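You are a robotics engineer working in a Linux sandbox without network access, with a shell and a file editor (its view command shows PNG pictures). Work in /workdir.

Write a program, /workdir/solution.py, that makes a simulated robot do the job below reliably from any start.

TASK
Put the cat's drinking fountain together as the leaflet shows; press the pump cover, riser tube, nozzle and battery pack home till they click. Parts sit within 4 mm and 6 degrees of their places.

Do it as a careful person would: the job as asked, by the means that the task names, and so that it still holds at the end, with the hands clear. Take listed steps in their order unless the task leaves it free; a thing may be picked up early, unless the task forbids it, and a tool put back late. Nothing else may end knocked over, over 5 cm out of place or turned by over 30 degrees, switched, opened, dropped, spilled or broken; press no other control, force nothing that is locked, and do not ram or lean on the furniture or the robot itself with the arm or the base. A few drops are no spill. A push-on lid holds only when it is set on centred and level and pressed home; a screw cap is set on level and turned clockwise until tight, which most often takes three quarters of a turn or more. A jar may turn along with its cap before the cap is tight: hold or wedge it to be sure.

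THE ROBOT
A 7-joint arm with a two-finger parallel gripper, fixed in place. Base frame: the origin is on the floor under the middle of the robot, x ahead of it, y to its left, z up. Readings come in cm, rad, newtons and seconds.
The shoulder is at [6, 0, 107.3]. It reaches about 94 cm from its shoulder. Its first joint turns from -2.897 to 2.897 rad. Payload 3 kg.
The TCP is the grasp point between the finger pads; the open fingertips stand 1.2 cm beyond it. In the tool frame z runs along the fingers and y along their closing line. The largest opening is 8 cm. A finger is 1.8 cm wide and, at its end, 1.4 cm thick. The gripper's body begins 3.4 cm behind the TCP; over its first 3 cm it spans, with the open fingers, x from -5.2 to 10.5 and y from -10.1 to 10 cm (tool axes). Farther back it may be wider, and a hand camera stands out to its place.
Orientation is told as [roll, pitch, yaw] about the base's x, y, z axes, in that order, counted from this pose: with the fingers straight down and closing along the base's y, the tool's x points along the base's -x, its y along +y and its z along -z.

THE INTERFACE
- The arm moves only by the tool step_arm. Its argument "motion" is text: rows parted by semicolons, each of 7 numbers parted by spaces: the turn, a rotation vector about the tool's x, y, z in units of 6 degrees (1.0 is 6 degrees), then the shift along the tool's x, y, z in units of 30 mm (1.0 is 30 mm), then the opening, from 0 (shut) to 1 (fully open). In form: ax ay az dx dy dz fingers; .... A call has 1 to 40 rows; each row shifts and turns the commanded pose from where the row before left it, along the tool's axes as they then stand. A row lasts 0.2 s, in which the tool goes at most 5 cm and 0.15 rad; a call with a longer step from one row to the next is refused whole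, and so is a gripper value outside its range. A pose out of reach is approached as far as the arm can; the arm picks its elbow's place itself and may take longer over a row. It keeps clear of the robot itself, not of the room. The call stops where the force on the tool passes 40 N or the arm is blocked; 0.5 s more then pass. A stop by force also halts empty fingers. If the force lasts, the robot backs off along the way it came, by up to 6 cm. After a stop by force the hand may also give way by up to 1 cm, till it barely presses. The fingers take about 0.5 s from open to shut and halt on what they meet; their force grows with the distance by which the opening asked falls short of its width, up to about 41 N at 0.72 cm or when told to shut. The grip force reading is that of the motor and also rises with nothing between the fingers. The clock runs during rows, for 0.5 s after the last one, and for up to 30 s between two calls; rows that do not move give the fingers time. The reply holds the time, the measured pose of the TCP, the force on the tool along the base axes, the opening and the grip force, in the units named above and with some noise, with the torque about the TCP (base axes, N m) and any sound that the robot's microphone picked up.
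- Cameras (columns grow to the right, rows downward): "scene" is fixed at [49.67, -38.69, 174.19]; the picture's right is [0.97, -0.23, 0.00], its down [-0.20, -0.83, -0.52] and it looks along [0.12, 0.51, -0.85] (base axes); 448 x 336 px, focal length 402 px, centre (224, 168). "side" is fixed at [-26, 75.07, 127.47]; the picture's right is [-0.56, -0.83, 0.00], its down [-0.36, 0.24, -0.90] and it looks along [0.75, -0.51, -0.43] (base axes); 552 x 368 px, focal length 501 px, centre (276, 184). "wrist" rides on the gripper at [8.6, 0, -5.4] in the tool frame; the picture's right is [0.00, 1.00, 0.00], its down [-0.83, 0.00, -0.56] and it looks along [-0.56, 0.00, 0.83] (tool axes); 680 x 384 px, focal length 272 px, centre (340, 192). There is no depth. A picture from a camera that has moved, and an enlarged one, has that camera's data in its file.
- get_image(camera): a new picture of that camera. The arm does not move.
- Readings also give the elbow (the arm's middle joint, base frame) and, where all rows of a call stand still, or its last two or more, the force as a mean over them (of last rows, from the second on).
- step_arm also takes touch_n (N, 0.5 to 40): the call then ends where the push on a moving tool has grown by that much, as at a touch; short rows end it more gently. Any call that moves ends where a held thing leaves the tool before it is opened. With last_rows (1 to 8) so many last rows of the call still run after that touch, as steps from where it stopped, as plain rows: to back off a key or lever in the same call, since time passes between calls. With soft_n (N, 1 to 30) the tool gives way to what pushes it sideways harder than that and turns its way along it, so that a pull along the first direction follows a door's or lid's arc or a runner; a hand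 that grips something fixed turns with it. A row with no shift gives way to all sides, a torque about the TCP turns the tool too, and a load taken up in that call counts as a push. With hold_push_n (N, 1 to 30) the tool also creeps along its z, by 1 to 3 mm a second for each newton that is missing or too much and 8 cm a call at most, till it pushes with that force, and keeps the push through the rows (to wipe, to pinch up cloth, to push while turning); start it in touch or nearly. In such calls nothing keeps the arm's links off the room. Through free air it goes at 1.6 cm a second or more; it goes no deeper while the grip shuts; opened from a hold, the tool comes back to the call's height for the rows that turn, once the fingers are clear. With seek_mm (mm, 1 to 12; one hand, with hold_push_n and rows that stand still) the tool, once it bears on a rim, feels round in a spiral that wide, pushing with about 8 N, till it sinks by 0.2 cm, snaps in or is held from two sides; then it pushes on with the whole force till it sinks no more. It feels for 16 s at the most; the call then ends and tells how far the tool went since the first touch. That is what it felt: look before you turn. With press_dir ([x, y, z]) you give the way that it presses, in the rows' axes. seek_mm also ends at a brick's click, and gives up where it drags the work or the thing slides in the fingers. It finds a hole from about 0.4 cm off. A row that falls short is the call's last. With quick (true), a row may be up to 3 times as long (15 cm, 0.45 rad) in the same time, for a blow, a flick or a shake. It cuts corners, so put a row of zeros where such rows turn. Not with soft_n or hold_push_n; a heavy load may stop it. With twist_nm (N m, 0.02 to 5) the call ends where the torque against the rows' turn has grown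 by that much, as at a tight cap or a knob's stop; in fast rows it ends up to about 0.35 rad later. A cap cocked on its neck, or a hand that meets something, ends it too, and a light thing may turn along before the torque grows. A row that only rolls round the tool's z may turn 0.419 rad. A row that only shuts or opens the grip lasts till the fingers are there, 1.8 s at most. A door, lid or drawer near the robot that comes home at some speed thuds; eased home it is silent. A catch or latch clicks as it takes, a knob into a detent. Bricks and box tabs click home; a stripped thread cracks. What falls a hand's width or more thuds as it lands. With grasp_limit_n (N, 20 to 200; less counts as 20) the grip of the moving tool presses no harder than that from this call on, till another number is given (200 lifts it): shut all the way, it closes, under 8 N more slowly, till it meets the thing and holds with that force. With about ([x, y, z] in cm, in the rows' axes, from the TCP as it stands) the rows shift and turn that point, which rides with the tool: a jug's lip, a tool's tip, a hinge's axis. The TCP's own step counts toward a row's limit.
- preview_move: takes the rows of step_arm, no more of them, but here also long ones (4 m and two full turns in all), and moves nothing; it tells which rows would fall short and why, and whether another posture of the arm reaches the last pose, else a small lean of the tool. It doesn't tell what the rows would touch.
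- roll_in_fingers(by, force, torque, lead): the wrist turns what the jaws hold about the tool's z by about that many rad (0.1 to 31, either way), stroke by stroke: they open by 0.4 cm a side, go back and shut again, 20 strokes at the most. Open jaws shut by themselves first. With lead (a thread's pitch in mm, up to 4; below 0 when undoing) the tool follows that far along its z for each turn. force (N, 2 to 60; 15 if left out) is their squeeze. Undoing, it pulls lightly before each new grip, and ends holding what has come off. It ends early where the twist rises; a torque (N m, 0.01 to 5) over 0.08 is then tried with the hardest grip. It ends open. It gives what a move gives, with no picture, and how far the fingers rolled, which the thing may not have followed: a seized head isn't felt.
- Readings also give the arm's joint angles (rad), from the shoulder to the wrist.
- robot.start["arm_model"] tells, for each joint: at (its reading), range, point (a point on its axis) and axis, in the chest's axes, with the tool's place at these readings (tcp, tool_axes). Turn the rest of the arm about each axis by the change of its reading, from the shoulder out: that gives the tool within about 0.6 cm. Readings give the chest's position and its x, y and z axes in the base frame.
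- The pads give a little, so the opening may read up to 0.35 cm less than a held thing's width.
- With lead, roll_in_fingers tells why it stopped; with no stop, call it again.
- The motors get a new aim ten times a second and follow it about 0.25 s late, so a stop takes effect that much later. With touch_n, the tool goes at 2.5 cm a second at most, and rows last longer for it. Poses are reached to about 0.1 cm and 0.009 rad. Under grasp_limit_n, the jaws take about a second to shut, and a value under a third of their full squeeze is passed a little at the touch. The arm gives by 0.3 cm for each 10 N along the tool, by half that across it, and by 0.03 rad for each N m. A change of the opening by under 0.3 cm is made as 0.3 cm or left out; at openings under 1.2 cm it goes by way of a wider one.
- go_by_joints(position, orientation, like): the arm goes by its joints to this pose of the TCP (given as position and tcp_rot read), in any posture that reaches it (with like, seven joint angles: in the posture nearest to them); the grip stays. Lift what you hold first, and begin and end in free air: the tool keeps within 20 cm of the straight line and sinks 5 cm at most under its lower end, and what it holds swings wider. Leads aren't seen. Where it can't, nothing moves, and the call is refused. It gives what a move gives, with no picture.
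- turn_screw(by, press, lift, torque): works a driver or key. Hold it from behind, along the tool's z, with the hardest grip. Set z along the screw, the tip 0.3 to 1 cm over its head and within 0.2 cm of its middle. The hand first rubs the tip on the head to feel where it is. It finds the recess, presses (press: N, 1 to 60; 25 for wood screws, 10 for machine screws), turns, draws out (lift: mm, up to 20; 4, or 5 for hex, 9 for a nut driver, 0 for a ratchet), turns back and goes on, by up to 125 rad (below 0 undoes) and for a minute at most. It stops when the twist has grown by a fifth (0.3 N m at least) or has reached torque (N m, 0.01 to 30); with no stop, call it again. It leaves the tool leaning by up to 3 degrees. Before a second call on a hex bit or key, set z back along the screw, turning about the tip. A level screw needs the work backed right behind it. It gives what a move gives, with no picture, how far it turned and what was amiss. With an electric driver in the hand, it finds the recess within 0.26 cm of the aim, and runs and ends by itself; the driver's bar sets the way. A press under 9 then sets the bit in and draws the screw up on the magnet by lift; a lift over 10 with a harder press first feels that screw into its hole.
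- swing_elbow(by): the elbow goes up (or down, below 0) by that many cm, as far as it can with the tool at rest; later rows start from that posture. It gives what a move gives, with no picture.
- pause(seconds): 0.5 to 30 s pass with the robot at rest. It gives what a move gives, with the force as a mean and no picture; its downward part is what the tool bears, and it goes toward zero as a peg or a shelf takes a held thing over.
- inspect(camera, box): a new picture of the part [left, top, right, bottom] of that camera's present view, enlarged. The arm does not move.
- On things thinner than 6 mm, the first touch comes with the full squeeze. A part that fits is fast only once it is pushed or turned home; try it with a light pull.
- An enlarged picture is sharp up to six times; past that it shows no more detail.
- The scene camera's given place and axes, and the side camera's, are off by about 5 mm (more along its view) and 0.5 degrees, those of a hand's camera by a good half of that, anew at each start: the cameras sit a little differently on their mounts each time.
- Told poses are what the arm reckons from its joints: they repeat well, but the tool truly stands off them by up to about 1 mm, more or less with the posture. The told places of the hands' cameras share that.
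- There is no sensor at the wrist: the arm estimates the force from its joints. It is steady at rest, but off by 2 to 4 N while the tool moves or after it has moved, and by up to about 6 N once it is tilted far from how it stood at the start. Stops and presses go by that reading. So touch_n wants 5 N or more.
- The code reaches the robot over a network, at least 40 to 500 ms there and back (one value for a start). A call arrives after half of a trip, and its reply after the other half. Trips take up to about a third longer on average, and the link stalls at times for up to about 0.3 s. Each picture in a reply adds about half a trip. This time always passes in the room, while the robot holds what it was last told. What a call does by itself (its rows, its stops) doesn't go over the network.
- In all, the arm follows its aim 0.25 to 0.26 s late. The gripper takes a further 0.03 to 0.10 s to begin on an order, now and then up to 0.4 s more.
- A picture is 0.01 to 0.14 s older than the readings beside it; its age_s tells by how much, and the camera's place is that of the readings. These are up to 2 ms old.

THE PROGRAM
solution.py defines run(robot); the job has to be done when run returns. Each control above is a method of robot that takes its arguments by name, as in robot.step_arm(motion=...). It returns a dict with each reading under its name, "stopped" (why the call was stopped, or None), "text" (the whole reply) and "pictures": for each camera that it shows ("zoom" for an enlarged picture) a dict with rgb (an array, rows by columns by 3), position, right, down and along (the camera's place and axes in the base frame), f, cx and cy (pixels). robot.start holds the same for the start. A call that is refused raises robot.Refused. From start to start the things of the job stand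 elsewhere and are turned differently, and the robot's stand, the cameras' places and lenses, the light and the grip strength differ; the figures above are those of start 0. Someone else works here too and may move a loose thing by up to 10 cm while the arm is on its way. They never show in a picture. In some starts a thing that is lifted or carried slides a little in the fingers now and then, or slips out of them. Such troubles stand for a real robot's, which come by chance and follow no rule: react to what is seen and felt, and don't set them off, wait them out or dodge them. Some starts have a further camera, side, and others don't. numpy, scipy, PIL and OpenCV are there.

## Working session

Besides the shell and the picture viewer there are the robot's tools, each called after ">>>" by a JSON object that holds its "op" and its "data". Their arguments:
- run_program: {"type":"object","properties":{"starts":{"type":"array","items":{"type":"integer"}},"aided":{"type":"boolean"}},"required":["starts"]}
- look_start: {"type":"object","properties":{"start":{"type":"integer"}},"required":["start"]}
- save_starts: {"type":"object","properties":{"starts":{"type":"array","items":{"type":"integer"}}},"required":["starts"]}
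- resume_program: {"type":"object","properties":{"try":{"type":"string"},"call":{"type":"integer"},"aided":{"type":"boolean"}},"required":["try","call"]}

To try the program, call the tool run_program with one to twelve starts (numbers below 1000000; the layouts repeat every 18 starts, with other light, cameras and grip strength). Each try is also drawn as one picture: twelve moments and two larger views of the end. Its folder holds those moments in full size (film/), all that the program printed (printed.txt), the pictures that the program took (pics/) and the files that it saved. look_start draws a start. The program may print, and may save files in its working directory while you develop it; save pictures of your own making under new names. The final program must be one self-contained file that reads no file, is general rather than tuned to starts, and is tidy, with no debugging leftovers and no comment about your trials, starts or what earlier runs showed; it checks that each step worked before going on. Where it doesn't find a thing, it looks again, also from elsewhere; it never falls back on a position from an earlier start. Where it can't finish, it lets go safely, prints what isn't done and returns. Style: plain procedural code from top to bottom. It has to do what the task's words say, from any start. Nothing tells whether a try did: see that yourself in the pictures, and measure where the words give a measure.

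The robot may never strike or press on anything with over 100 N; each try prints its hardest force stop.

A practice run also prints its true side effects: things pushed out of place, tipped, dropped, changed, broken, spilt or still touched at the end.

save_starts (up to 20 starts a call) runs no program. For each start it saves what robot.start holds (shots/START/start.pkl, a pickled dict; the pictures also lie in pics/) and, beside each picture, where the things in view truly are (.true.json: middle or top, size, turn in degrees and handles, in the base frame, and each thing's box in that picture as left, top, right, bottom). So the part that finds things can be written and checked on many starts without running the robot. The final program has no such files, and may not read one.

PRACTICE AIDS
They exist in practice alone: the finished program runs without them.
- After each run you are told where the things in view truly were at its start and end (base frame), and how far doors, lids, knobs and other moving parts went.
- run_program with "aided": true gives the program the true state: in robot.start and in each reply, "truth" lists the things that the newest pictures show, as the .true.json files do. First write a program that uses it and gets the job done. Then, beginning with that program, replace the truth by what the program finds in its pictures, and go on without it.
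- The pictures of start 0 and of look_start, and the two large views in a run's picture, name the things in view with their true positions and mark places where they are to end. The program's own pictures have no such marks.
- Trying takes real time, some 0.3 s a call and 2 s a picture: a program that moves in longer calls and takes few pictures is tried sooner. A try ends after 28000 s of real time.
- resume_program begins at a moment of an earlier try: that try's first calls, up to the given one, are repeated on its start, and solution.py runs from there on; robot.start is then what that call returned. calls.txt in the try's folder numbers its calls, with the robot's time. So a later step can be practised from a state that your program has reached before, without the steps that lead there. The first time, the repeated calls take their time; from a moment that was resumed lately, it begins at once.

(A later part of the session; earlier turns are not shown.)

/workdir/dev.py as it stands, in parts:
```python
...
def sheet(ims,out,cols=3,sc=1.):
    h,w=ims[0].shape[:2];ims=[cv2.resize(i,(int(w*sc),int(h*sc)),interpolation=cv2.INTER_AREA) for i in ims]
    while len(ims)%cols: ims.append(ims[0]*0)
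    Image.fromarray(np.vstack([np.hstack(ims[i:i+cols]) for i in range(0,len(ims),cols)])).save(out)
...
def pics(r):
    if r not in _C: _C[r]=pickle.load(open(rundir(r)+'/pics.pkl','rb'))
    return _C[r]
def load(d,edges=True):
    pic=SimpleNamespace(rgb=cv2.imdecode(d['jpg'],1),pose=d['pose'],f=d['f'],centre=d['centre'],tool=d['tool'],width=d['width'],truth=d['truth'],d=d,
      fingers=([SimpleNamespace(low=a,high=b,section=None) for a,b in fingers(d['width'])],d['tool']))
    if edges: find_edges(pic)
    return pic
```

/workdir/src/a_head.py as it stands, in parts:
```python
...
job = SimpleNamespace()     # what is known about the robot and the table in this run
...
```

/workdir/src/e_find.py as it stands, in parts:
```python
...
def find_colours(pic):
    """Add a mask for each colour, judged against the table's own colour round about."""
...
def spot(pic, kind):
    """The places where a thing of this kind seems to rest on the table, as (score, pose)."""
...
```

```bash
cd /workdir && cat src/h_job.py dbg.py build.py
```

```text
# ---------------------------------------------------------------- picking up and putting down

def grip_at(tip, yaw, lean, place=(0, 0)):
    """The hand with its pads centred over a place and the lowest corner of its fingertips at a height."""
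    T = hand_at((*place, tip + 0.9 * np.cos(lean) + 0.75 * abs(np.sin(lean))), yaw, lean)
    return T @ pose((0, 0, -0.3))


def grips_for(thing, onward):
    """Ways to hold a part as (hand pose in its frame, opening, width, cost).

    Those that lead onward let a standing part be fitted and a lying one be stood up; the others only move it.
    """
    kind = thing.kind
    if tilt_of(thing.pose) > 1:
        frame, width, tip = inv(LYING[kind]), *{'riser': (1.4, 0.12), 'battery': (4.0, 0.2)}[kind]
        if onward:
            return [(frame @ grip_at(tip, np.pi, lean, (2.2, 0)), width + 1.8, width, abs(lean - 0.26)) for lean in (0.26, 0.15)]
        sides = [(0, width, 1.05)] if kind == 'riser' else [(0, width, 0.3), (np.pi / 2, 6.2, 0.1)]
        return [(frame @ grip_at(tip + 0.1, side + flip + skew, lean, (along, 0)),
                 (across + 1.8 * abs(np.sin(skew))) / np.cos(skew) + 1.6, across, 3 * abs(skew) + 2 * abs(lean) + 0.3 * abs(along))
                for side, across, most in sides for flip in (0, np.pi) for skew in np.arange(-7, 8) * 0.15 if abs(skew) <= most
                for lean in (0, -0.25, 0.25, -0.5, -0.7) for along in ((0, -1.5, 1.5) if side == 0 else (0,))]
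    tip, width = GRIPS[kind][0 if onward else 1]
    yaws = (0, np.pi) if kind == 'battery' else np.arange(24) * np.pi / 12
    leans = (0, 0.15, -0.15, 0.3, -0.3, 0.45, -0.45, -0.6, -0.75)
    if onward:
        leans = leans[:7] if kind in ('basket', 'filter', 'dish', 'flower') else leans[:5] if kind == 'battery' else (0,)
    return [(grip_at(tip, yaw, lean), width + 1.5, width, 4 * abs(lean)) for yaw in yaws for lean in leans]


def seat_of(thing):
    """The pose in which a part belongs, on the part that takes it as that was last measured."""
    mate, height, entry = STEPS[thing.kind]
    T = named(mate).pose
    if thing.kind == 'filter':
        place = apply(T, POCKETS)[sum(other.fitted for other in job.things if other.kind == 'filter')]
    else:
        place = apply(T, (job.table + height + entry - T[2, 3]) * UP[None])[0]
    return pose((*place[:2], job.table + height), heading(named('holder').pose[:3, 0]) * UP)


def seatings(thing, grip, maps):
    """The turns in which a part so held may go onto its seat: the hand's poses, the turns and their costs."""
    count = {'basket': 3, 'battery': 2}.get(thing.kind, 24)
    turns = pose(np.zeros((count, 3)), np.arange(count)[:, None] * 2 * np.pi / count * UP)
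    seat, entry = seat_of(thing), STEPS[thing.kind][2]
    hands = seat @ turns @ grip
    short = np.maximum(0.15 - headroom(maps[0], hands, HAND).min(1), 0)
    costs = risk(maps, shifted(hands, short[:, None] * UP)) + np.where(short < 1.1, 2.5 * short, np.inf)
    costs += strain(shifted(hands, (entry + 3) * UP))
    if thing.kind == 'filter':
        askew = abs(hands[:, :3, 1] @ level(heading(seat[:3, 3] - named('basket').pose[:3, 3])))
        costs += np.where(askew < 0.3, 2 * askew, np.inf)
    for index in np.flatnonzero(np.isfinite(costs)) if thing.kind in ('filter', 'battery') else ():
        eye = (hands[index] @ job.mount)[:3, 3] + (entry + 1) * UP
        costs[index] += 2 * hidden(apply(seat, ring(2.0, entry + 1)), eye, others_than(thing)).mean()
    return hands, turns, costs


def choose_grip(thing, onward):
    """The best grip on a part that keeps the hand clear of everything and the part in view, or None."""
    grips, maps = grips_for(thing, onward), relief(thing)
    hands = thing.pose @ np.array([grip[0] for grip in grips])
    openings = np.minimum([grip[1] for grip in grips], 8)
    costs = np.array([grip[3] for grip in grips]) + job.random.uniform(0, 0.7 * thing.mishaps, len(grips))
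    for opening in set(openings):
        costs[openings == opening] += risk(maps, hands[openings == opening], opening)
    order = np.argsort(costs)
    costs[order[40:]] = np.inf
    points = apply(thing.pose, SHAPES[thing.kind][0].points[::10])
    for index in order[:40][np.isfinite(costs[order[:40]])]:
        costs[index] += 4 * hidden(points, (hands[index] @ job.mount)[:3, 3] + 5 * UP, others_than(thing)).mean()
        if onward and tilt_of(thing.pose) < 1:
            costs[index] += seatings(thing, grips[index][0], maps)[2].min()
    best = cheapest(hands, costs, 5)
    return None if best is None else grips[best][:3]


def pick(thing, grip, opening, width):
    """Look at a part once more from just above it, take it and lift it."""
    before = thing.pose
    job.opening = min(opening, 8)
    travel(shifted(before @ grip, 5 * UP))
    if not measure(thing, 0.8):
        raise RuntimeError('it is no longer where it was')
    if (thing.pose[:3, 2] @ before[:3, 2]) < 0.9:
        return False
    goal = thing.pose @ grip
    move(shifted(goal, 3 * UP))
    if lower(goal, 0.5, 7) > 0.3:
        raise RuntimeError('the hand met something on its way down')
    set_fingers(5.4 if thing.kind == 'sleeve' else 0)
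    if abs(job.width - (width - 0.15)) > 0.5 + 0.6 * (opening > width + 2):
        raise RuntimeError('the fingers missed it')
    job.held, job.hold, thing.width = thing, inv(job.tool) @ thing.pose, width
    job.hold[1, 3] -= apply(job.hold, SHAPES[thing.kind][0].points)[:, 1].mean()
    if tilt_of(thing.pose) > 1:
        skew = np.arcsin(np.clip(job.hold[1, 2], -1, 1)) if width < 6 else 0
        job.hold = pose(turn=-np.sign(job.hold[0, 2]) * skew * UP) @ job.hold
        job.hold[1, 3] -= apply(job.hold, SHAPES[thing.kind][0].points)[:, 1].mean()
    rise(2.5, 1.0)
    return True


def measure_hold(more=np.zeros((0, 3))):
    """Measure how the part now sits in the fingers. Returns the picture, which also shows the further points."""
    kind = job.held.kind
    pic = picture(np.vstack([around(kind, job.tool @ job.hold, 0.7), more]))
    turning = TURNING.get(kind, 0)
    T, quality = fit(pic, SHAPES[kind], pic.tool @ job.hold, (0.5, 0.1, 0.7, 0.02, 0.2, turning), (), pic.tool @ pose((0, 0, 0.6)),
                     (0.2, 0.05, 0.2, 0.01, 0.06, turning))
    if quality < 0.25:
        raise RuntimeError('it is not in the fingers as it should be')
    job.hold = inv(pic.tool) @ T
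    return pic


def let_go():
    """Open the fingers a little, then lift the hand straight off the part."""
    thing, job.held = job.held, None
    thing.pose = job.tool @ job.hold
    set_fingers(job.width + 1.3)
    rise(2.5, 1.0)
    rise(4)


def bare(points):
    """Whether each point has been seen to be bare table."""
    return np.any([share(pic, pic.masks['table'], points[..., None, :]) > 0 for pic in job.views], 0)


def put_down(rest):
    """Set the held part on a free spot of the table, standing or lying as rest says."""
    thing = job.held
    maps, radius = relief(thing), LOOKS[thing.kind][2]
    spots = np.array([job.shoulder * (1, 1, 0) + r * level(bearing(job.middle) + a) + job.table * UP
                      for r in np.arange(34, 68, 3.0) for a in np.arange(-1.5, 1.5, 3.5 / r)])
    rings = spots[:, None] + np.vstack([ring(r, 0, 16) for r in np.arange(0.5, radius + 3, 1.0)])
    free = (maps[1][lookup(maps[1], cells(rings))].max(1) == 0) & (bare(rings[:, -16:]).mean(1) > 0.9)
    spots = spots[free & (norm(spots - named('bowl').pose[:3, 3], axis=1) > 20)]
    spots = spots[np.argsort(norm(spots - job.tool[:3, 3], axis=1))]
    places = np.array([pose(spot, (bearing(spot) + turn) * UP) @ rest for spot in spots[::1 + len(spots) // 40]
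                       for turn in np.arange(12) * np.pi / 6]).reshape(-1, 4, 4)
    if not len(places):
        raise RuntimeError('there is no free spot on the table')
    hands = places @ inv(job.hold)
    onward = grips_for(SimpleNamespace(kind=thing.kind, pose=rest), True)[0]
    costs = risk(maps, hands, thing.width + 1.5) + risk(maps, places @ onward[0], onward[1])
    costs += 0.02 * norm(places[:, :3, 3] - job.tool[:3, 3], axis=1)
    facing = (hands[:, :2, 2] * level(heading((hands[:, :3, 3] - job.shoulder).T))[:, :2]).sum(1)
    costs += np.where(hands[:, 2, 2] > -0.6, 2 * (1 + facing), 0)
    best = cheapest(hands, costs, 4)
    if best is None:
        raise RuntimeError('no free spot on the table can be reached')
    travel(shifted(hands[best], 3 * UP))
    measure_hold()
    goal = places[best] @ inv(job.hold)
    move(shifted(goal, 1.0 * UP))
    lower(shifted(goal, -0.25 * UP), 0.15)
    let_go()
    thing.pose = places[best]


# ---------------------------------------------------------------- fitting the parts

def line_up(thing, turn, height, aside):
    """Hold the part over its seat, measuring both in one picture, till they are in line."""
    mate = named(STEPS[thing.kind][0])
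    for _ in range(3):
        entry = apply(seat_of(thing), ring(2.6, STEPS[thing.kind][2]))
        pic = measure_hold(entry)
        others = others_than(mate) + [(SHAPES[thing.kind], pic.tool @ job.hold)]
        turning = TURNING.get(mate.kind, 0)
        if thing.kind not in ('basket', 'dish'):
            T, quality = fit(pic, SHAPES[mate.kind], mate.pose, (0.4, 0.4, 0, 0, 0, turning), others, spread=(0.1, 0.1, 0, 0, 0, turning))
            if quality > 0.4:
                mate.pose = T
        goal = shifted(seat_of(thing) @ turn @ inv(job.hold), aside)
        off = (goal @ job.hold - pic.tool @ job.hold)[:2, 3]
        there = norm(off) < 0.12 and norm(turn_of(inv(goal) @ pic.tool)) < 0.02
        move(shifted(goal, height * UP), 1.0)
        if there:
            break
    return goal


def insert(thing):
    """Carry the held part to its seat, lower it in, press it home if it clicks, and let it go."""
    maps = relief(thing)
    hands, turns, costs = seatings(thing, inv(job.hold), maps)
    entry = STEPS[thing.kind][2]
    best = cheapest(hands, costs, entry + 2)
    if best is None:
        raise RuntimeError('its seat cannot be reached with this grip')
    travel(shifted(hands[best], (entry + 1.5) * UP))
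    job.clicked = False
    for aside in np.vstack([np.zeros((2, 3)), ring(0.15, 0, 6)[[0, 3, 1, 4, 2, 5]]]):
        seated = line_up(thing, turns[best], entry + 0.8, aside)
        floor = 0.12 - headroom(maps[0], seated, HAND).min()
        lower(shifted(seated, max(floor, 0.05) * UP), 0.2)
        gap = job.tool[2, 3] - seated[2, 3]
        if gap < max(floor, 0.05) + 0.25 or gap < CLICKS.get(thing.kind, 0):
            break
        rise(entry + 0.8 - gap, 1.0)
    else:
        raise RuntimeError('it would not go in')
    if thing.kind in CLICKS:
        press()
    let_go()
    thing.pose = seat_of(thing) @ turns[best]


def check_seated(thing):
    """Look whether a part sits on its seat, and note where it is."""
    set_fingers(8)
    seat = seat_of(thing)
    pic = picture(around(thing.kind, thing.pose, 1.5))
    turning = TURNING.get(thing.kind, 0)
    T, quality = fit(pic, SHAPES[thing.kind], thing.pose, (0.4, 0.4, 0.6, 0.1, 0.1, turning), others_than(thing),
                     spread=(0.2, 0.2, 0.2, 0.03, 0.03, turning))
    miss = T[:3, 3] - seat[:3, 3]
    good = quality > 0.25 and norm(miss[:2]) < 0.35 and abs(miss[2]) < 0.35 and tilt_of(T) < 0.09
    if good:
        level_pose = pose((*T[:2, 3], seat[2, 3]), heading(T[:3, 0]) * UP)
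        thing.pose = fit(pic, SHAPES[thing.kind], level_pose, (0.2, 0.2, 0, 0, 0, turning), others_than(thing))[0]
    else:
        thing.pose = T
    return good


def advance(thing):
    """Bring a part one stage nearer to its seat: move it, stand it up or fit it."""
    locate(thing)
    lying = tilt_of(thing.pose) > 1
    grip = choose_grip(thing, True)
    onward = grip is not None
    if not onward:
        grip = choose_grip(thing, False)
    if grip is None:
        raise RuntimeError('the hand cannot get at it')
    if not pick(thing, *grip):
        return
    if lying or not onward:
        rise(4)
        measure_hold()
        put_down(LYING[thing.kind] if lying and not onward else np.eye(4))
        return
    insert(thing)
    if not check_seated(thing) or (thing.kind in CLICKS and not job.clicked):
        raise RuntimeError('it does not sit home')
    thing.fitted = True


def get_clear():
    """After a mishap: lift the hand, and put down what it still holds."""
    thing = job.held
    if thing and (job.width < 0.5 * thing.width or job.opening > 0):
        job.held = None
    if not job.held:
        set_fingers(min(job.width + 1, 8))
    rise(5, 1.5)
    if job.held:
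        put_down(LYING[thing.kind] if tilt_of(job.tool @ job.hold) > 0.8 and thing.kind in LYING else np.eye(4))


def fit_part(thing):
    for _ in range(9):
        try:
            job.opening = job.opening if job.held else 8
            advance(thing)
        except (RuntimeError, job.robot.Refused) as trouble:
            print('The %s: %s.' % (thing.kind, trouble))
            thing.mishaps += 1
            try:
                get_clear()
            except (RuntimeError, job.robot.Refused) as trouble:
                print('While getting clear: %s.' % trouble)
        if thing.fitted:
            return True
    return False


def begin(robot):
    job.robot, job.offset, job.mount_error, job.clicked = robot, np.eye(4), np.eye(4), False
    note(robot.start)
    job.aim, job.opening, job.held, job.hold = job.tool, 8, None, None
    job.mount = inv(job.tool) @ camera_of(robot.start['pictures']['wrist'])
    job.shoulder = np.add(robot.start['chest position'], robot.start['arm_model']['point'][0])
    job.table, job.leaflet, job.views, job.random = 74.0, None, [], np.random.default_rng(0)
    kinds = ['bowl', 'holder', 'block'] + [kind for kind in STEPS for _ in range(3 if kind == 'filter' else 1)]
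    job.things = [SimpleNamespace(kind=kind, pose=None, fitted=kind in ('bowl', 'holder'), seen=False, mishaps=0)
                  for kind in kinds]


def run(robot):
    begin(robot)
    parts = [thing for thing in job.things if thing.kind in STEPS]
    try:
        find_bowl()
        calibrate()
        survey()
        for thing in parts:
            if not fit_part(thing):
                break
        rise(8)
    except (RuntimeError, robot.Refused) as trouble:
        print('Stopped: %s.' % trouble)
    left = [thing.kind for thing in parts if not thing.fitted]
    print('Not fitted: %s.' % ', '.join(left) if left else 'The fountain is put together.')


# ---- development logging
import pickle as _pk, time as _tm, traceback as _tb
_N={'cat fountain bowl':'bowl','fountain pump':'pump','impeller':'impeller','pump cover':'cover','foam sleeve':'sleeve','riser tube':'riser','filter basket':'basket','carbon filter':'filter','steel drinking dish':'dish','flower spout':'flower','nozzle':'nozzle','battery pack':'battery','small drying block':'block','fountain leaflet':'leaflet'}
_L=[];_P=[];_S=dict(truth=None,calls=0,stack=[])
def _log(*a): _L.append('%4d %6.1f '%(_S['calls'],_S.get('t',0))+' '*len(_S['stack'])+' '.join(np.array2string(x,precision=2,suppress_small=True,max_line_width=200) if isinstance(x,np.ndarray) else str(x) for x in a))
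class _Rob:
    def __init__(s,r): s.r=r;s.start=r.start;s.Refused=r.Refused
    def __getattr__(s,n):
        def f(**k):
            _S['calls']+=1
            try: r=getattr(s.r,n)(**k)
            except s.r.Refused as e: _log('REFUSED',n,str(e)[:200]);raise
            if r.get('truth') and n in('get_image','inspect'):
                _S['truth']=r['truth']
            if n=='step_arm':
                _S['t']=r['time']
                _log('step',k['motion'].count(';')+1,{a:b for a,b in k.items() if a not in('motion','press_dir')} or '',r['position'],r['tcp_rot'],'F',r['force'],'w',r['width'],r['finger_force'],r.get('heard') or '',(r['stopped'] or '')[:150])
            if n=='preview_move' and 'fall short' in r['text']: _log('preview',r['text'][:260])
            return r
        return f
def _wrap(name):
    g=globals()[name]
    def f(*a,**k):
        _log('>'+name,*[x.kind for x in a if hasattr(x,'kind')]);_S['stack'].append(name)
        try: r=g(*a,**k)
        except RuntimeError as e: _log('!',e);raise
        finally: _S['stack'].pop()
        if name=='choose_grip': _log('grip',a[1],None if r is None else (hand_values(a[0].pose@r[0]).round(2).tolist(),r[1:]))
        if name=='calibrate': _log('cal',job.table,job.mount_error[:3,3],turn_of(job.mount_error)*1000,'offset',job.offset[:3,3],'bowl',named('bowl').pose[:3,3],np.degrees(turn_of(named('bowl').pose)[2]).round(1))
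        if name=='survey': _log('stock',[(t.kind,None if t.pose is None else middle_of(t).round(1).tolist()[:2]) for t in job.things])
        if name in('check_seated','measure'): _log('=',r)
        return r
    globals()[name]=f
for _n in WRAP: _wrap(_n)
_picture=picture
def picture(*a):
    p=_picture(*a);p.id=len(_P);p.truth=_S['truth']
    _P.append(dict(jpg=cv2.imencode('.png',p.rgb)[1],pose=p.pose,f=p.f,centre=p.centre,tool=p.tool,width=p.width,truth=p.truth,where='/'.join(_S['stack']),fits=[],table=job.table,middle=getattr(job,'middle',None),leaflet=job.leaflet,
        things=[(t.kind,t.pose,t.fitted) for t in job.things],held=job.held and job.held.kind,hold=job.hold,call=_S['calls']));return p
_fit=fit
def fit(pic,shape,T,reach,others=(),frame=None,spread=None):
    R,q=_fit(pic,shape,T,reach,others,frame,spread)
    kind=([k for k,v in SHAPES.items() if v[0] is shape[0]]+['fingers'])[0]
    err=''
    if pic.truth and kind in _N.values():
        h={'bowl':8.4,'block':1.6,'battery':6.2}.get(kind) or shape[0].outline[:,1].max()
        c=apply(R,np.array([[0,0,h/2]]))[0];t=[x for x in pic.truth if _N.get(x['name'])==kind]
        if t:
            t=min(t,key=lambda x:norm(x['centre']-c));tc=np.array(t['centre'])-(1.8*level(np.radians(t['yaw'])) if kind=='bowl' else 0)
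            err='ERR %s tilt %.1f/%s'%(np.round(c-tc,2).tolist(),np.degrees(tilt_of(R)),t['tilt'])
    F=pic.tool if 'measure_hold' in _S['stack'] or kind=='fingers' else np.eye(4)
    _log('fit#%d'%pic.id,kind,'q%.2f'%q,'d',F[:3,:3].T@(R-T)[:3,3],np.degrees(F[:3,:3].T@turn_of(R@inv(T))).round(1),err)
    _P[pic.id]['fits'].append(dict(kind=kind,n=len(shape),T0=T,T=R,q=q,reach=reach,frame=frame,spread=spread,others=[(([k for k,v in SHAPES.items() if v is s]+[None])[0],t) for s,t in others]))
    return R,q
_run=run
def run(robot):
    t=_tm.process_time()
    try: _run(_Rob(robot))
    except Exception: print(_tb.format_exc()[-1500:]);_log(_tb.format_exc())
    print('calls',_S['calls'],'pics',len(_P),'cpu %.0f'%(_tm.process_time()-t),'t',_S.get('t'))
    open('log.txt','w').write('\n'.join(_L)+'\n');_pk.dump(_P,open('pics.pkl','wb'))
import glob,sys,re
s=''.join(open(f).read() for f in sorted(glob.glob('/workdir/src/[a-z]_*.py')))
if 'final' not in sys.argv:
    for a in sys.argv[1:]: s+='\n\n'+open(a).read()
    names=[n for n in 'find_bowl calibrate survey locate measure choose_grip pick measure_hold put_down line_up insert press let_go check_seated advance get_clear overview press_down nudge right_up reseat follow_bowl check_bowl final_check tap_down'.split() if 'def %s('%n in s]
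    s+='\nWRAP=%r\n'%names+open('/workdir/dbg.py').read()
open('/workdir/solution.py','w').write(s);compile(s,'s','exec');print(len(s.splitlines()),'lines')
```

```bash
cd /workdir; cat ed.py rep.py lg.py pv.py dev.py; ls runs | tail -15; ls runs/019_start8 runs/019_start17 runs/019_start13 runs/019_start7
```

```text
def sub(f,a,b):
    f='/workdir/src/'+f if '/' not in f else f
    s=open(f).read();assert s.count(a)==1,(f,s.count(a),a);open(f,'w').write(s.replace(a,b))
def fn(f,name,text):
    import re
    f='/workdir/src/'+f;s=open(f).read()
    m=re.search(r'^def %s\(.*?(?=^\n\n(def |# --|[A-Z_]+ = )|\Z)'%name,s,re.S|re.M);assert m,name
    open(f,'w').write(s[:m.start()]+text.lstrip('\n')+s[m.end():])
# rep.py run... : short account of a run
exec(open('/workdir/dev.py').read())
import re,os
SEAT=dict(pump=76.3,impeller=77.1,sleeve=76.7,cover=78.4,riser=82.7,basket=81.1,filter=80.5,dish=82.8,flower=84.7,nozzle=86.5)
def rep(r,verbose=True):
    D=rundir(r);L=open(D+'/log.txt').read().splitlines();print('==',os.path.basename(D),open(D+'/printed.txt').read().strip().splitlines()[-2:])
    cur='';out=[];n={};last=''
    for l in L:
        w=l.split()
        if len(w)>2 and w[2]=='>advance': cur=w[3];out.append([w[0],cur,[]])
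        elif not out: 
            if len(w)>2 and w[2] in('!','REFUSED'): print(l[:150])
        elif len(w)>2:
            if w[2]=='!' and l.split('!')[1]!=last: last=l.split('!')[1];out[-1][2].append('%s!%s'%(w[0],last[:60]))
            if w[2] in('>line_up','>put_down','>survey','REFUSED','>press_down','>reseat','>refind_bowl'): out[-1][2].append(w[2].strip('>'));last=''
            if 'thud' in l: out[-1][2].append('THUD@'+w[0])
    for c,k,e in out:
        if e!=['line_up'] and not(e==['put_down'] and k in('riser','battery')): print('  ',c,k,re.sub(r'(L ){4,}','L*many ',' '.join(e).replace('line_up','L')+' '))
if __name__=='__main__':
    for r in sys.argv[1:]:
        for k in ([r] if '.' in r else sorted(['%s.%s'%(r,d.split('start')[-1]) for d in glob.glob('/workdir/runs/%03d_*'%int(r))],key=lambda x:int(x.split('.')[1]))): rep(k)
import sys,re,glob
a=sys.argv[1].split('.');D=sorted(glob.glob('/workdir/runs/%03d_start%s'%(int(a[0]),a[1] if a[1:] else '*')))[0]
lo,hi=int(sys.argv[2]),int(sys.argv[3]);pat=sys.argv[4] if sys.argv[4:] else '.'
for l in open(D+'/log.txt'):
    w=l.split()
    if w and w[0].isdigit() and lo<=int(w[0])<=hi and re.search(pat,l) and not re.match(r'>(measure|line_up|locate|overview|choose|let_go)|=',w[2]):
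        l=' '.join([w[0]]+w[2:]).replace('stopped in row','STOP').replace('the force on the tool changed by as much as was asked','touch').replace("{'touch_n': ","T{").replace("{'hold_push_n': ","P{").replace(', ',' ').replace('-0. ','0 ').replace('0. ','0 ')
        l=re.sub(r'; the commanded.*','',l)
        print(l[:170])
# pv.py run id,id,... [-e edges] [-n no overlay] [-c cols] [-s scale]
exec(open('/workdir/dev.py').read())
a=sys.argv[1:];opt=lambda k,d:type(d)(a[a.index(k)+1]) if k in a else d
ims=[]
for spec in [x for x in a if ':' in x]:
  r,ids=spec.split(':')
  for i in ids.split(','):
    d=pics(r)[int(i)];p=load(d);th=[]
    for f in d['fits'] if '-n' not in a else []:
        th=[t for t in th if t[2]!=f['kind']]+[(FINGER_EDGES if f['kind']=='fingers' else SHAPES[f['kind']],f['T'],f['kind'])]
    ims.append(overlay(p,[t[:2] for t in th],'-e' in a,1,'%s:%s %s %s'%(r,i,d['where'].split('/')[-1],' '.join('%s %.2f'%(f['kind'],f['q']) for f in d['fits']))))
    ims[-1]=cv2.resize(ims[-1],(680,384))
sheet(ims,'/workdir/v.png',min(opt('-c',2),len(ims)),opt('-s',1.))
import glob,pickle,sys,time
for f in sorted(glob.glob('/workdir/src/[a-z]_*.py')): exec(compile(open(f).read(),f,'exec'))
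from PIL import Image
NAMES={'cat fountain bowl':'bowl','fountain pump':'pump','impeller':'impeller','pump cover':'cover','foam sleeve':'sleeve','riser tube':'riser','filter basket':'basket','carbon filter':'filter','steel drinking dish':'dish','flower spout':'flower','nozzle':'nozzle','battery pack':'battery','small drying block':'block','fountain leaflet':'leaflet'}
def old(f,c=np.zeros(6),w=None):
    d=pickle.load(open(f,'rb'));p=d['pic'];tool=np.eye(4);tool[:3,:3]=d['R'];tool[:3,3]=d['p']
    A=np.array([p['right'],p['down'],p['along']]).T;A=Rotation.from_matrix(A).as_matrix()
    T=np.eye(4);T[:3,:3]=Rotation.from_rotvec(d['R']@c[3:6]).as_matrix()@A;T[:3,3]=p['position']+d['R']@c[:3]
    w=d.get('w',8) if w is None else w
    pic=SimpleNamespace(rgb=p['rgb'],pose=T,f=p['f'],centre=np.array([p['cx'],p['cy']])-.5,tool=tool,width=w,fingers=([SimpleNamespace(low=a,high=b,section=None) for a,b in fingers(w)],tool),truth=d.get('truth'))
    find_edges(pic);return pic
def overlay(pic,things,edges=False,sc=1,text=None):
    im=cv2.resize(pic.rgb,None,fx=sc,fy=sc,interpolation=cv2.INTER_CUBIC).copy()
    if edges:
        for u,v in pic.edges.data[:,:2]: im[int(np.clip((v+.5)*sc,0,im.shape[0]-1)),int(np.clip((u+.5)*sc,0,im.shape[1]-1))]=(0,255,255)
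    for k,(sh,T) in enumerate(things):
        pts,_=shown(pic,sh,T,[t for j,t in enumerate(things) if j!=k])
        for u,v in project(pic,apply(T,pts)): cv2.circle(im,(int(((u+.5)*sc-.5)*16),int(((v+.5)*sc-.5)*16)),14,(255,0,0),-1,cv2.LINE_AA,4)
    if text: cv2.putText(im,text,(3,14),0,.5,(255,255,0),1)
    return im
def sheet(ims,out,cols=3,sc=1.):
    h,w=ims[0].shape[:2];ims=[cv2.resize(i,(int(w*sc),int(h*sc)),interpolation=cv2.INTER_AREA) for i in ims]
    while len(ims)%cols: ims.append(ims[0]*0)
    Image.fromarray(np.vstack([np.hstack(ims[i:i+cols]) for i in range(0,len(ims),cols)])).save(out)
def bowl_truth(t):
    b=[x for x in t if x['name']=='cat fountain bowl'][0];y=np.radians(b['yaw']);return np.array([*b['centre'][:2],74])-1.8*level(y),y
np.set_printoptions(precision=3,suppress=True,linewidth=170)
def rundir(r):
    a=str(r).split('.');return sorted(glob.glob('/workdir/runs/%03d_start%s'%(int(a[0]),a[1] if a[1:] else '*')))[0]
_C={}
def pics(r):
    if r not in _C: _C[r]=pickle.load(open(rundir(r)+'/pics.pkl','rb'))
    return _C[r]
def load(d,edges=True):
    pic=SimpleNamespace(rgb=cv2.imdecode(d['jpg'],1),pose=d['pose'],f=d['f'],centre=d['centre'],tool=d['tool'],width=d['width'],truth=d['truth'],d=d,
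      fingers=([SimpleNamespace(low=a,high=b,section=None) for a,b in fingers(d['width'])],d['tool']))
    if edges: find_edges(pic)
    return pic
018_start0
018_start2
018_start4
019_start10
019_start11
019_start12
019_start13
019_start14
019_start15
019_start16
019_start17
019_start6
019_start7
019_start8
019_start9
runs/019_start13:
calls.txt
film
film.png
pics
printed.txt
solution.py

runs/019_start17:
calls.txt
film
film.png
pics
printed.txt
solution.py

runs/019_start7:
pics
printed.txt
solution.py

runs/019_start8:
calls.txt
film
film.png
log.txt
pics
pics.pkl
printed.txt
solution.py
```

```bash
cd /workdir && python3 rep.py 19 2>&1 | cut -c1-220 | head -150
```

```text
== 019_start6 ['The fountain is put together.', 'calls 517 pics 117 cpu 181 t 849.2']
   275 filter L 298! it does not sit home 
   350 dish L L L 
   442 battery  
   476 battery L L 
Traceback (most recent call last):
  File "/workdir/rep.py", line 21, in <module>
    for k in ([r] if '.' in r else sorted(['%s.%s'%(r,d.split('start')[-1]) for d in glob.glob('/workdir/runs/%03d_*'%int(r))],key=lambda x:int(x.split('.')[1]))): rep(k)
                                                                                                                                                                    ~~~^^^
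  File "/workdir/rep.py", line 6, in rep
    D=rundir(r);L=open(D+'/log.txt').read().splitlines();print('==',os.path.basename(D),open(D+'/printed.txt').read().strip().splitlines()[-2:])
                  ~~~~^^^^^^^^^^^^^^
FileNotFoundError: [Errno 2] No such file or directory: '/workdir/runs/019_start7/log.txt'
```

```bash
cd /workdir && sed -i "s|D=rundir(r);L=open|D=rundir(r)\n    if not os.path.exists(D+'/log.txt'): print('==',os.path.basename(D),'NO LOG',open(D+'/printed.txt').read()[-300:]);return\n    L=open|" rep.py && python3 rep.py 19 2>&1 | cut -c1-200 | head -150; tail -3 runs/019_start13/calls.txt | cut -c1-200; tail -3 runs/019_start17/calls.txt| cut -c1-200; wc -l runs/019_start*/calls.txt
```

```text
== 019_start6 ['The fountain is put together.', 'calls 517 pics 117 cpu 181 t 849.2']
   275 filter L 298! it does not sit home 
   350 dish L L L 
   442 battery  
   476 battery L L 
== 019_start7 NO LOG 
== 019_start8 ['Not fitted: pump, impeller, cover, sleeve, riser, basket, filter, filter, filter, dish, flower, nozzle, battery.', 'calls 15 pics 5 cpu 1 t 14.4']
  15   14.4  ! the bowl is not to be seen
== 019_start9 ['Not fitted: basket, filter, filter, filter, dish, flower, nozzle, battery.', 'calls 972 pics 213 cpu 213 t 1381.2']
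   84 impeller 114! the hand cannot get at it 
   116 impeller  
   146 impeller 185! the hand did not get there put_down 
   222 cover 233! the fingers missed it 
   349 basket L*many 419! it would not go in put_down 
   430 basket L*many 499! it would not go in put_down 
   510 basket L*many 583! it would not go in put_down 
   595 basket L*many 663! it would not go in put_down 
   674 basket L*many 741! it would not go in put_down 
   752 basket L*many 827! it would not go in put_down 
   838 basket L*many 918! it does not sit home 
   920 basket put_down 
   945 basket L 969! it does not sit home 
== 019_start10 ['', 'calls 148 pics 39 cpu 22 t 202.5']
   126 sleeve L 142! it is not in the fingers as it should be 
   144 sleeve  
== 019_start11 ['The fountain is put together.', 'calls 583 pics 134 cpu 184 t 758.5']
   284 filter L L L 
   376 dish 389! it slipped out of the fingers 
   468 battery  
   476 battery put_down 491! it slipped out of the fingers 
   493 battery  
== 019_start12 ['Not fitted: basket, filter, filter, filter, dish, flower, nozzle, battery.', 'calls 706 pics 194 cpu 240 t 902.9']
   237 basket L*many 307! it would not go in put_down 
   317 basket L*many 398! it is not in the fingers as it should be put_down 404! it is not in the fingers as it should be 
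   404 basket survey 445! it is not to be found put_down 450! it is not in the fingers as it should be 
   450 basket survey 487! it is not to be found put_down 492! it is not in the fingers as it should be 
   492 basket survey 529! it is not to be found put_down 536! it is not in the fingers as it should be 
   536 basket survey 573! it is not to be found put_down 578! it is not in the fingers as it should be 
   578 basket survey 615! it is not to be found put_down 620! it is not in the fingers as it should be 
   620 basket survey 658! it is not to be found put_down 663! it is not in the fingers as it should be 
   663 basket survey 700! it is not to be found put_down 705! it is not in the fingers as it should be 
== 019_start13 NO LOG The cover: it is not to be found.
The cover: it is not to be found.

== 019_start14 ['Not fitted: impeller, cover, sleeve, riser, basket, filter, filter, filter, dish, flower, nozzle, battery.', 'calls 347 pics 114 cpu 227 t 461.7']
   62 impeller 71! it is no longer where it was 
   73 impeller survey 96! it is not to be found 
   98 impeller survey survey 132! it is not to be found 
   134 impeller survey survey 167! it is not to be found 
   169 impeller survey survey 201! it is not to be found 
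   203 impeller survey survey 238! it is not to be found 
   240 impeller survey survey 274! it is not to be found 
   276 impeller survey survey 310! it is not to be found 
   312 impeller survey survey 344! it is not to be found 
== 019_start15 ['Not fitted: basket, filter, filter, filter, dish, flower, nozzle, battery.', 'calls 780 pics 199 cpu 228 t 972.4']
   68 impeller put_down 
   257 basket THUD@271 271! it slipped out of the fingers 
   273 basket L*many 356! it would not go in put_down 
   368 basket L*many 442! it would not go in put_down 
   455 basket L*many 528! it would not go in put_down 
   539 basket L*many 593! it is not in the fingers as it should be put_down 599! it is not in the fingers as it should be 
   599 basket survey 641! it is not to be found put_down 648! it is not in the fingers as it should be 
   648 basket survey 686! it is not to be found put_down 691! it is not in the fingers as it should be 
   691 basket survey 728! it is not to be found put_down 734! it is not in the fingers as it should be 
   734 basket survey 774! it is not to be found put_down 779! it is not in the fingers as it should be 
== 019_start16 ['The fountain is put together.', 'calls 545 pics 125 cpu 189 t 672.7']
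   376 flower 386! the fingers missed it 
   443 battery  
   472 battery L*many 
== 019_start17 NO LOG The pump: it is not to be found.

211 255.9 s preview_move
212 258.1 s step_arm
213 258.4 s get_image
119 134.1 s step_arm
120 134.2 s get_image
121 136.6 s preview_move
   148 runs/019_start10/calls.txt
   583 runs/019_start11/calls.txt
   706 runs/019_start12/calls.txt
   213 runs/019_start13/calls.txt
   347 runs/019_start14/calls.txt
   780 runs/019_start15/calls.txt
   545 runs/019_start16/calls.txt
   121 runs/019_start17/calls.txt
   517 runs/019_start6/calls.txt
    15 runs/019_start8/calls.txt
   972 runs/019_start9/calls.txt
  4947 total
```

```bash
cd /workdir && free -m; cat /sys/fs/cgroup/memory.max 2>/dev/null; cat /sys/fs/cgroup/memory.events 2>/dev/null; df -h /workdir | tail -1; ls runs/019_start17/pics | head -5; ls runs/019_start17/pics | wc -l; python3 pv.py 19.8:0,1,2,3 -n -s 0.8
```

```text
               total        used        free      shared  buff/cache   available
Mem:            3984         373        3251          13         586        3611
Swap:              0           0           0
/dev/vda        252G  3.5G   78G   5% /
000_scene.json
000_scene.png
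000_side.json
000_side.png
000_wrist.json
84
```

View /workdir/v.png

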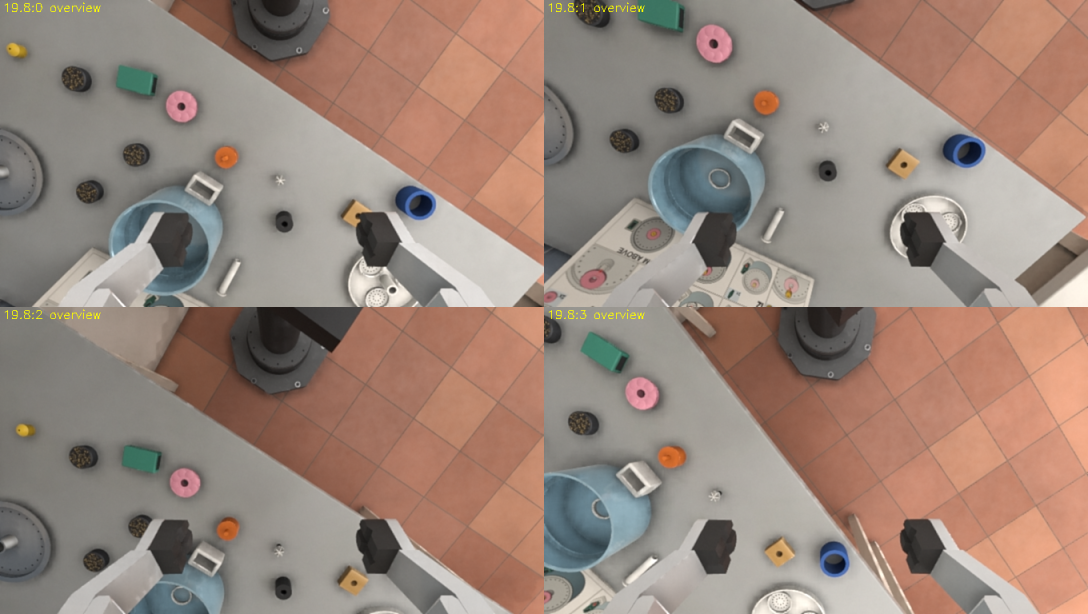

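```bash
cd /workdir && cat > t8.py <<'E'
exec(open('/workdir/dev.py').read())
ims=[]
for i in (0,1):
    d=pics('19.8')[i];p=load(d);job.table=74;job.middle=d['middle'];print(job.middle)
    find_colours(p);print(spot(p,'bowl')[:1]);print([t for t in d['truth'] if 'bowl' in t['name']])
    im=p.rgb.copy();im[p.masks['pale blue']]=(0,0,255);im[p.masks['table']]=(0,255,0);ims.append(im)
    print(p.rgb[200:204,150:154].reshape(-1,3).mean(0),p.rgb[250:254,330:334].reshape(-1,3).mean(0))
sheet(ims,'v.png',2,.8)
E
python3 t8.py
```

```text
[53.394 31.329 74.   ]
[]
[{'name': 'cat fountain bowl', 'centre': [72.6, 22.7, 78.2], 'size': [20.6, 17.0, 8.4], 'yaw': 179.0, 'tilt': 0, 'foot_top_z': [74.0, 82.4]}]
[119.312 117.188 112.875] [160.688 156.938 150.875]
[53.394 31.329 74.   ]
[]
[{'name': 'cat fountain bowl', 'centre': [72.6, 22.7, 78.2], 'size': [20.6, 17.0, 8.4], 'yaw': 179.0, 'tilt': 0, 'foot_top_z': [74.0, 82.4]}]
[ 92.438 117.062 127.688] [154.062 151.688 145.625]
```

View /workdir/v.png

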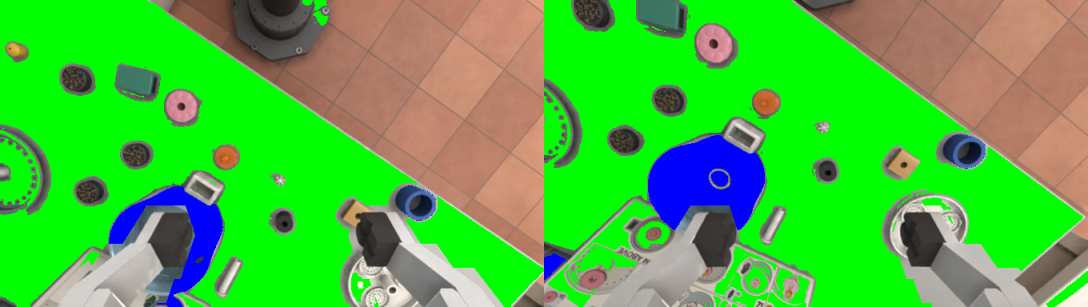

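```bash
cd /workdir && python3 lg.py 19.12 222 275 | head -70
```

```text
222 fit#57 riser q0.85 d [ 0.08 0.03 -0.03] [-0.4 0.5 0 ] ERR [-0.01 -0.11 0.02] tilt 0.5/0
222 fit#57 cover q0.61 d [ 0.01 -0.04 0 ] [ 0 0 -0.] ERR [-0.06 -0.03 0.01] tilt 0.0/0
223 step 1 [19.39 64.58 87.55] [-0.007 -0.014 1.325] F [0.6 -1.0 1.6] w 1.35 32.2
224 fit#58 riser q0.82 d [ 0 0 -0.] [-0.1 -0.1 0 ] ERR [-0.07 -0.07 0.03] tilt 0.3/1
224 fit#58 cover q0.62 d [ 0.01 0.02 0 ] [0 0 0.] ERR [-0.05 -0.01 0.01] tilt 0.0/0
225 step 1 [19.39 64.56 87.54] [-0.007 -0.014 1.325] F [0.6 -1.1 1.7] w 1.35 31.5
226 step 10 T{6} [19.41 64.58 85.71] [-0.007 -0.014 1.325] F [1.0 -1.1 3.6] w 1.35 31.8
226 >press
227 step 10 P{12} [19.44 64.66 85.69] [-0.007 -0.014 1.325] F [0.4 -2.7 11.7] w 1.35 32.2
228 step 10 P{17} [19.42 64.7 85.68] [-0.009 -0.016 1.325] F [1.2 -3.4 16.7] w 1.35 32.2
229 step 10 P{22} [19.47 64.76 85.57] [-0.007 -0.016 1.325] F [1.3 -5.0 22.0] w 1.35 31.4 snap
230 step 1 [19.46 64.69 85.58] [-0.007 -0.021 1.325] F [1.4 0.1 10.7] w 1.35 31.7
231 step 1 [19.44 64.69 85.59] [-0.007 -0.019 1.325] F [1.6 0.3 6.3] w 1.35 32.0
232 step 1 [19.41 64.64 85.6] [-0.009 -0.017 1.325] F [1.8 0.7 2.9] w 1.35 32.0
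233 step 1 [19.4 64.63 85.6] [-0.006 -0.007 1.325] F [0.0 0.3 1.3] w 2.64 0.0
234 step 3 [19.41 64.6 88.06] [-0.006 -0.007 1.325] F [0.5 -0.3 0.3] w 2.64 0.1
235 step 2 [19.39 64.61 92.1] [-0.006 -0.009 1.327] F [-0.7 -0.4 -0.1] w 2.64 0.1
235 >check_seated riser
236 step 1 [19.4 64.62 92.07] [-0.006 -0.007 1.325] F [-0.6 -0.3 -0.2] w 7.99 0.1
237 fit#59 riser q0.83 d [-0.01 0.03 0.02] [-0.1 0.2 0 ] ERR [-0.05 -0.07 -0.05] tilt 0.2/0
237 fit#59 riser q0.77 d [0.02 0.02 0 ] [0 0 -0.] ERR [-0.04 -0.06 -0.06] tilt 0.0/0
237 >advance basket
239 step 6 [-3.03 68.33 98.55] [0.004 0.312 1.7] F [0.7 -0.2 2.3] w 7.99 0.0
240 step 1 [-3.26 68.23 98.52] [-0.003 0.308 1.707] F [0.4 0.4 1.3] w 7.99 0.1
242 fit#61 basket q0.80 d [ 0.04 0.12 0 ] [0 0 0.] ERR [-0.06 -0.03 -0.04] tilt 0.0/0
242 fit#61 basket q0.62 d [0 -0.01 0 ] [0 0 0.3] ERR [-0.06 -0.04 -0.04] tilt 0.0/0
243 grip True ([-3.46 70.76 76.76 0.0 0.0 -0.0 -0.22] (3.7 2.2))
243 >pick basket
244 step 5 [-3.5 70.77 81.85] [-0.004 0.002 1.486] F [0.9 -0.6 0.9] w 3.7 0.0
245 fit#62 basket q0.82 d [ 0.02 -0.04 0 ] [ 0 0 -0.] ERR [-0.04 -0.08 -0.04] tilt 0.0/0
245 fit#62 basket q0.65 d [0 0 0.] [ 0 0 -0.1] ERR [-0.04 -0.08 -0.04] tilt 0.0/0
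246 step 1 [-3.45 70.78 79.79] [-0.002 -0.002 1.487] F [-0.3 0.7 2.0] w 3.7 0.1
247 step 7 T{7} [-3.46 70.76 76.74] [-0.002 0.0 1.487] F [0.8 0.7 1.6] w 3.7 0.0
248 step 1 [-3.46 70.76 76.74] [-0.004 0.0 1.487] F [0.8 0.7 1.6] w 2.21 32.1
249 step 3 [-3.42 70.74 79.2] [-0.004 0.0 1.487] F [-0.2 -0.5 -0.3] w 2.21 31.5
249 >insert basket
251 step 3 [-3.46 70.78 91.23] [-0.004 0.0 1.487] F [0.6 -0.2 -0.9] w 2.21 31.9
252 step 6 [19.43 64.58 91.15] [-0.003 0.0 1.323] F [-0.5 -0.3 0.8] w 2.21 32.0
253 step 1 [19.43 64.58 90.65] [-0.005 -0.002 1.325] F [-0.4 -0.1 0.9] w 2.21 31.7
254 fit#63 basket q0.69 d [-0.02 0.01 0.01] [-0.2 0.1 -0.1] ERR [0.01 -0.01 -0.05] tilt 0.1/0
255 step 1 [19.36 64.51 89.86] [-0.005 0.0 1.325] F [0.1 0.7 0.6] w 2.21 31.5
256 step 34 T{6} [19.41 64.56 88.53] [-0.005 0.0 1.325] F [-0.1 -0.4 2.4] w 2.21 31.7 STOP 9: touch
257 step 27 T{6} [19.44 64.57 88.53] [-0.005 0.0 1.325] F [-0.8 -0.2 2.6] w 2.21 31.9 STOP 3: touch
258 step 2 [19.43 64.53 89.91] [-0.005 0.0 1.325] F [-1.2 -0.1 -1.6] w 2.21 32.1
259 fit#64 basket q0.70 d [ 0 -0.01 0 ] [0 0 -0.] ERR [-0.01 -0.06 -0.05] tilt 0.0/0
260 step 1 [19.38 64.54 89.98] [-0.009 -0.009 1.323] F [-0.7 0.2 -0.6] w 2.21 31.8
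261 step 35 T{6} [19.36 64.57 89.11] [-0.009 -0.009 1.323] F [-0.4 -0.8 2.8] w 2.21 32.0 STOP 7: touch
262 step 30 T{6} [19.33 64.59 89.1] [-0.009 -0.007 1.323] F [-0.4 -0.1 2.5] w 2.21 31.8 STOP 3: touch
263 step 1 [19.35 64.55 89.91] [-0.009 -0.007 1.323] F [0.6 0.3 -0.6] w 2.21 31.8
264 fit#65 basket q0.70 d [0 0 0.] [0 0 0.] ERR [-0.08 -0.01 -0.03] tilt 0.4/1
265 step 1 [19.55 64.51 89.98] [-0.004 0.0 1.323] F [-0.6 -0.2 -0.8] w 2.21 32.0
266 fit#66 basket q0.71 d [0 0 -0.] [0 0 0.] ERR [-0.08 0.02 -0.03] tilt 0.1/0
267 step 1 [19.55 64.51 89.93] [-0.004 0.0 1.323] F [-0.5 0.2 -0.8] w 2.21 32.3
268 step 35 T{6} [19.53 64.54 89.12] [-0.004 0.0 1.323] F [0.6 0.1 1.8] w 2.21 32.2 STOP 7: touch
269 step 30 T{6} [19.51 64.57 89.12] [-0.004 0.0 1.323] F [0.3 -0.1 2.0] w 2.21 32.1 STOP 4: touch
270 step 1 [19.49 64.48 89.89] [-0.004 0.0 1.323] F [0.3 -0.3 -0.4] w 2.21 32.7
271 fit#67 basket q0.70 d [ 0 0 -0.] [ 0 0 -0.] ERR [-0.01 -0.0 -0.05] tilt 0.1/0
272 step 1 [19.27 64.5 89.99] [-0.009 -0.009 1.323] F [0.7 -0.9 -0.8] w 2.21 31.9
273 fit#68 basket q0.70 d [0 0 0.] [ 0 0 0.] ERR [-0.1 0.02 -0.03] tilt 0.4/1
274 step 1 [19.26 64.51 89.94] [-0.009 -0.009 1.323] F [0.3 -0.9 -0.6] w 2.21 32.1
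275 step 35 T{6} [19.23 64.56 89.1] [-0.009 -0.009 1.323] F [-0.1 0.0 1.3] w 2.21 31.4 STOP 7: touch
```

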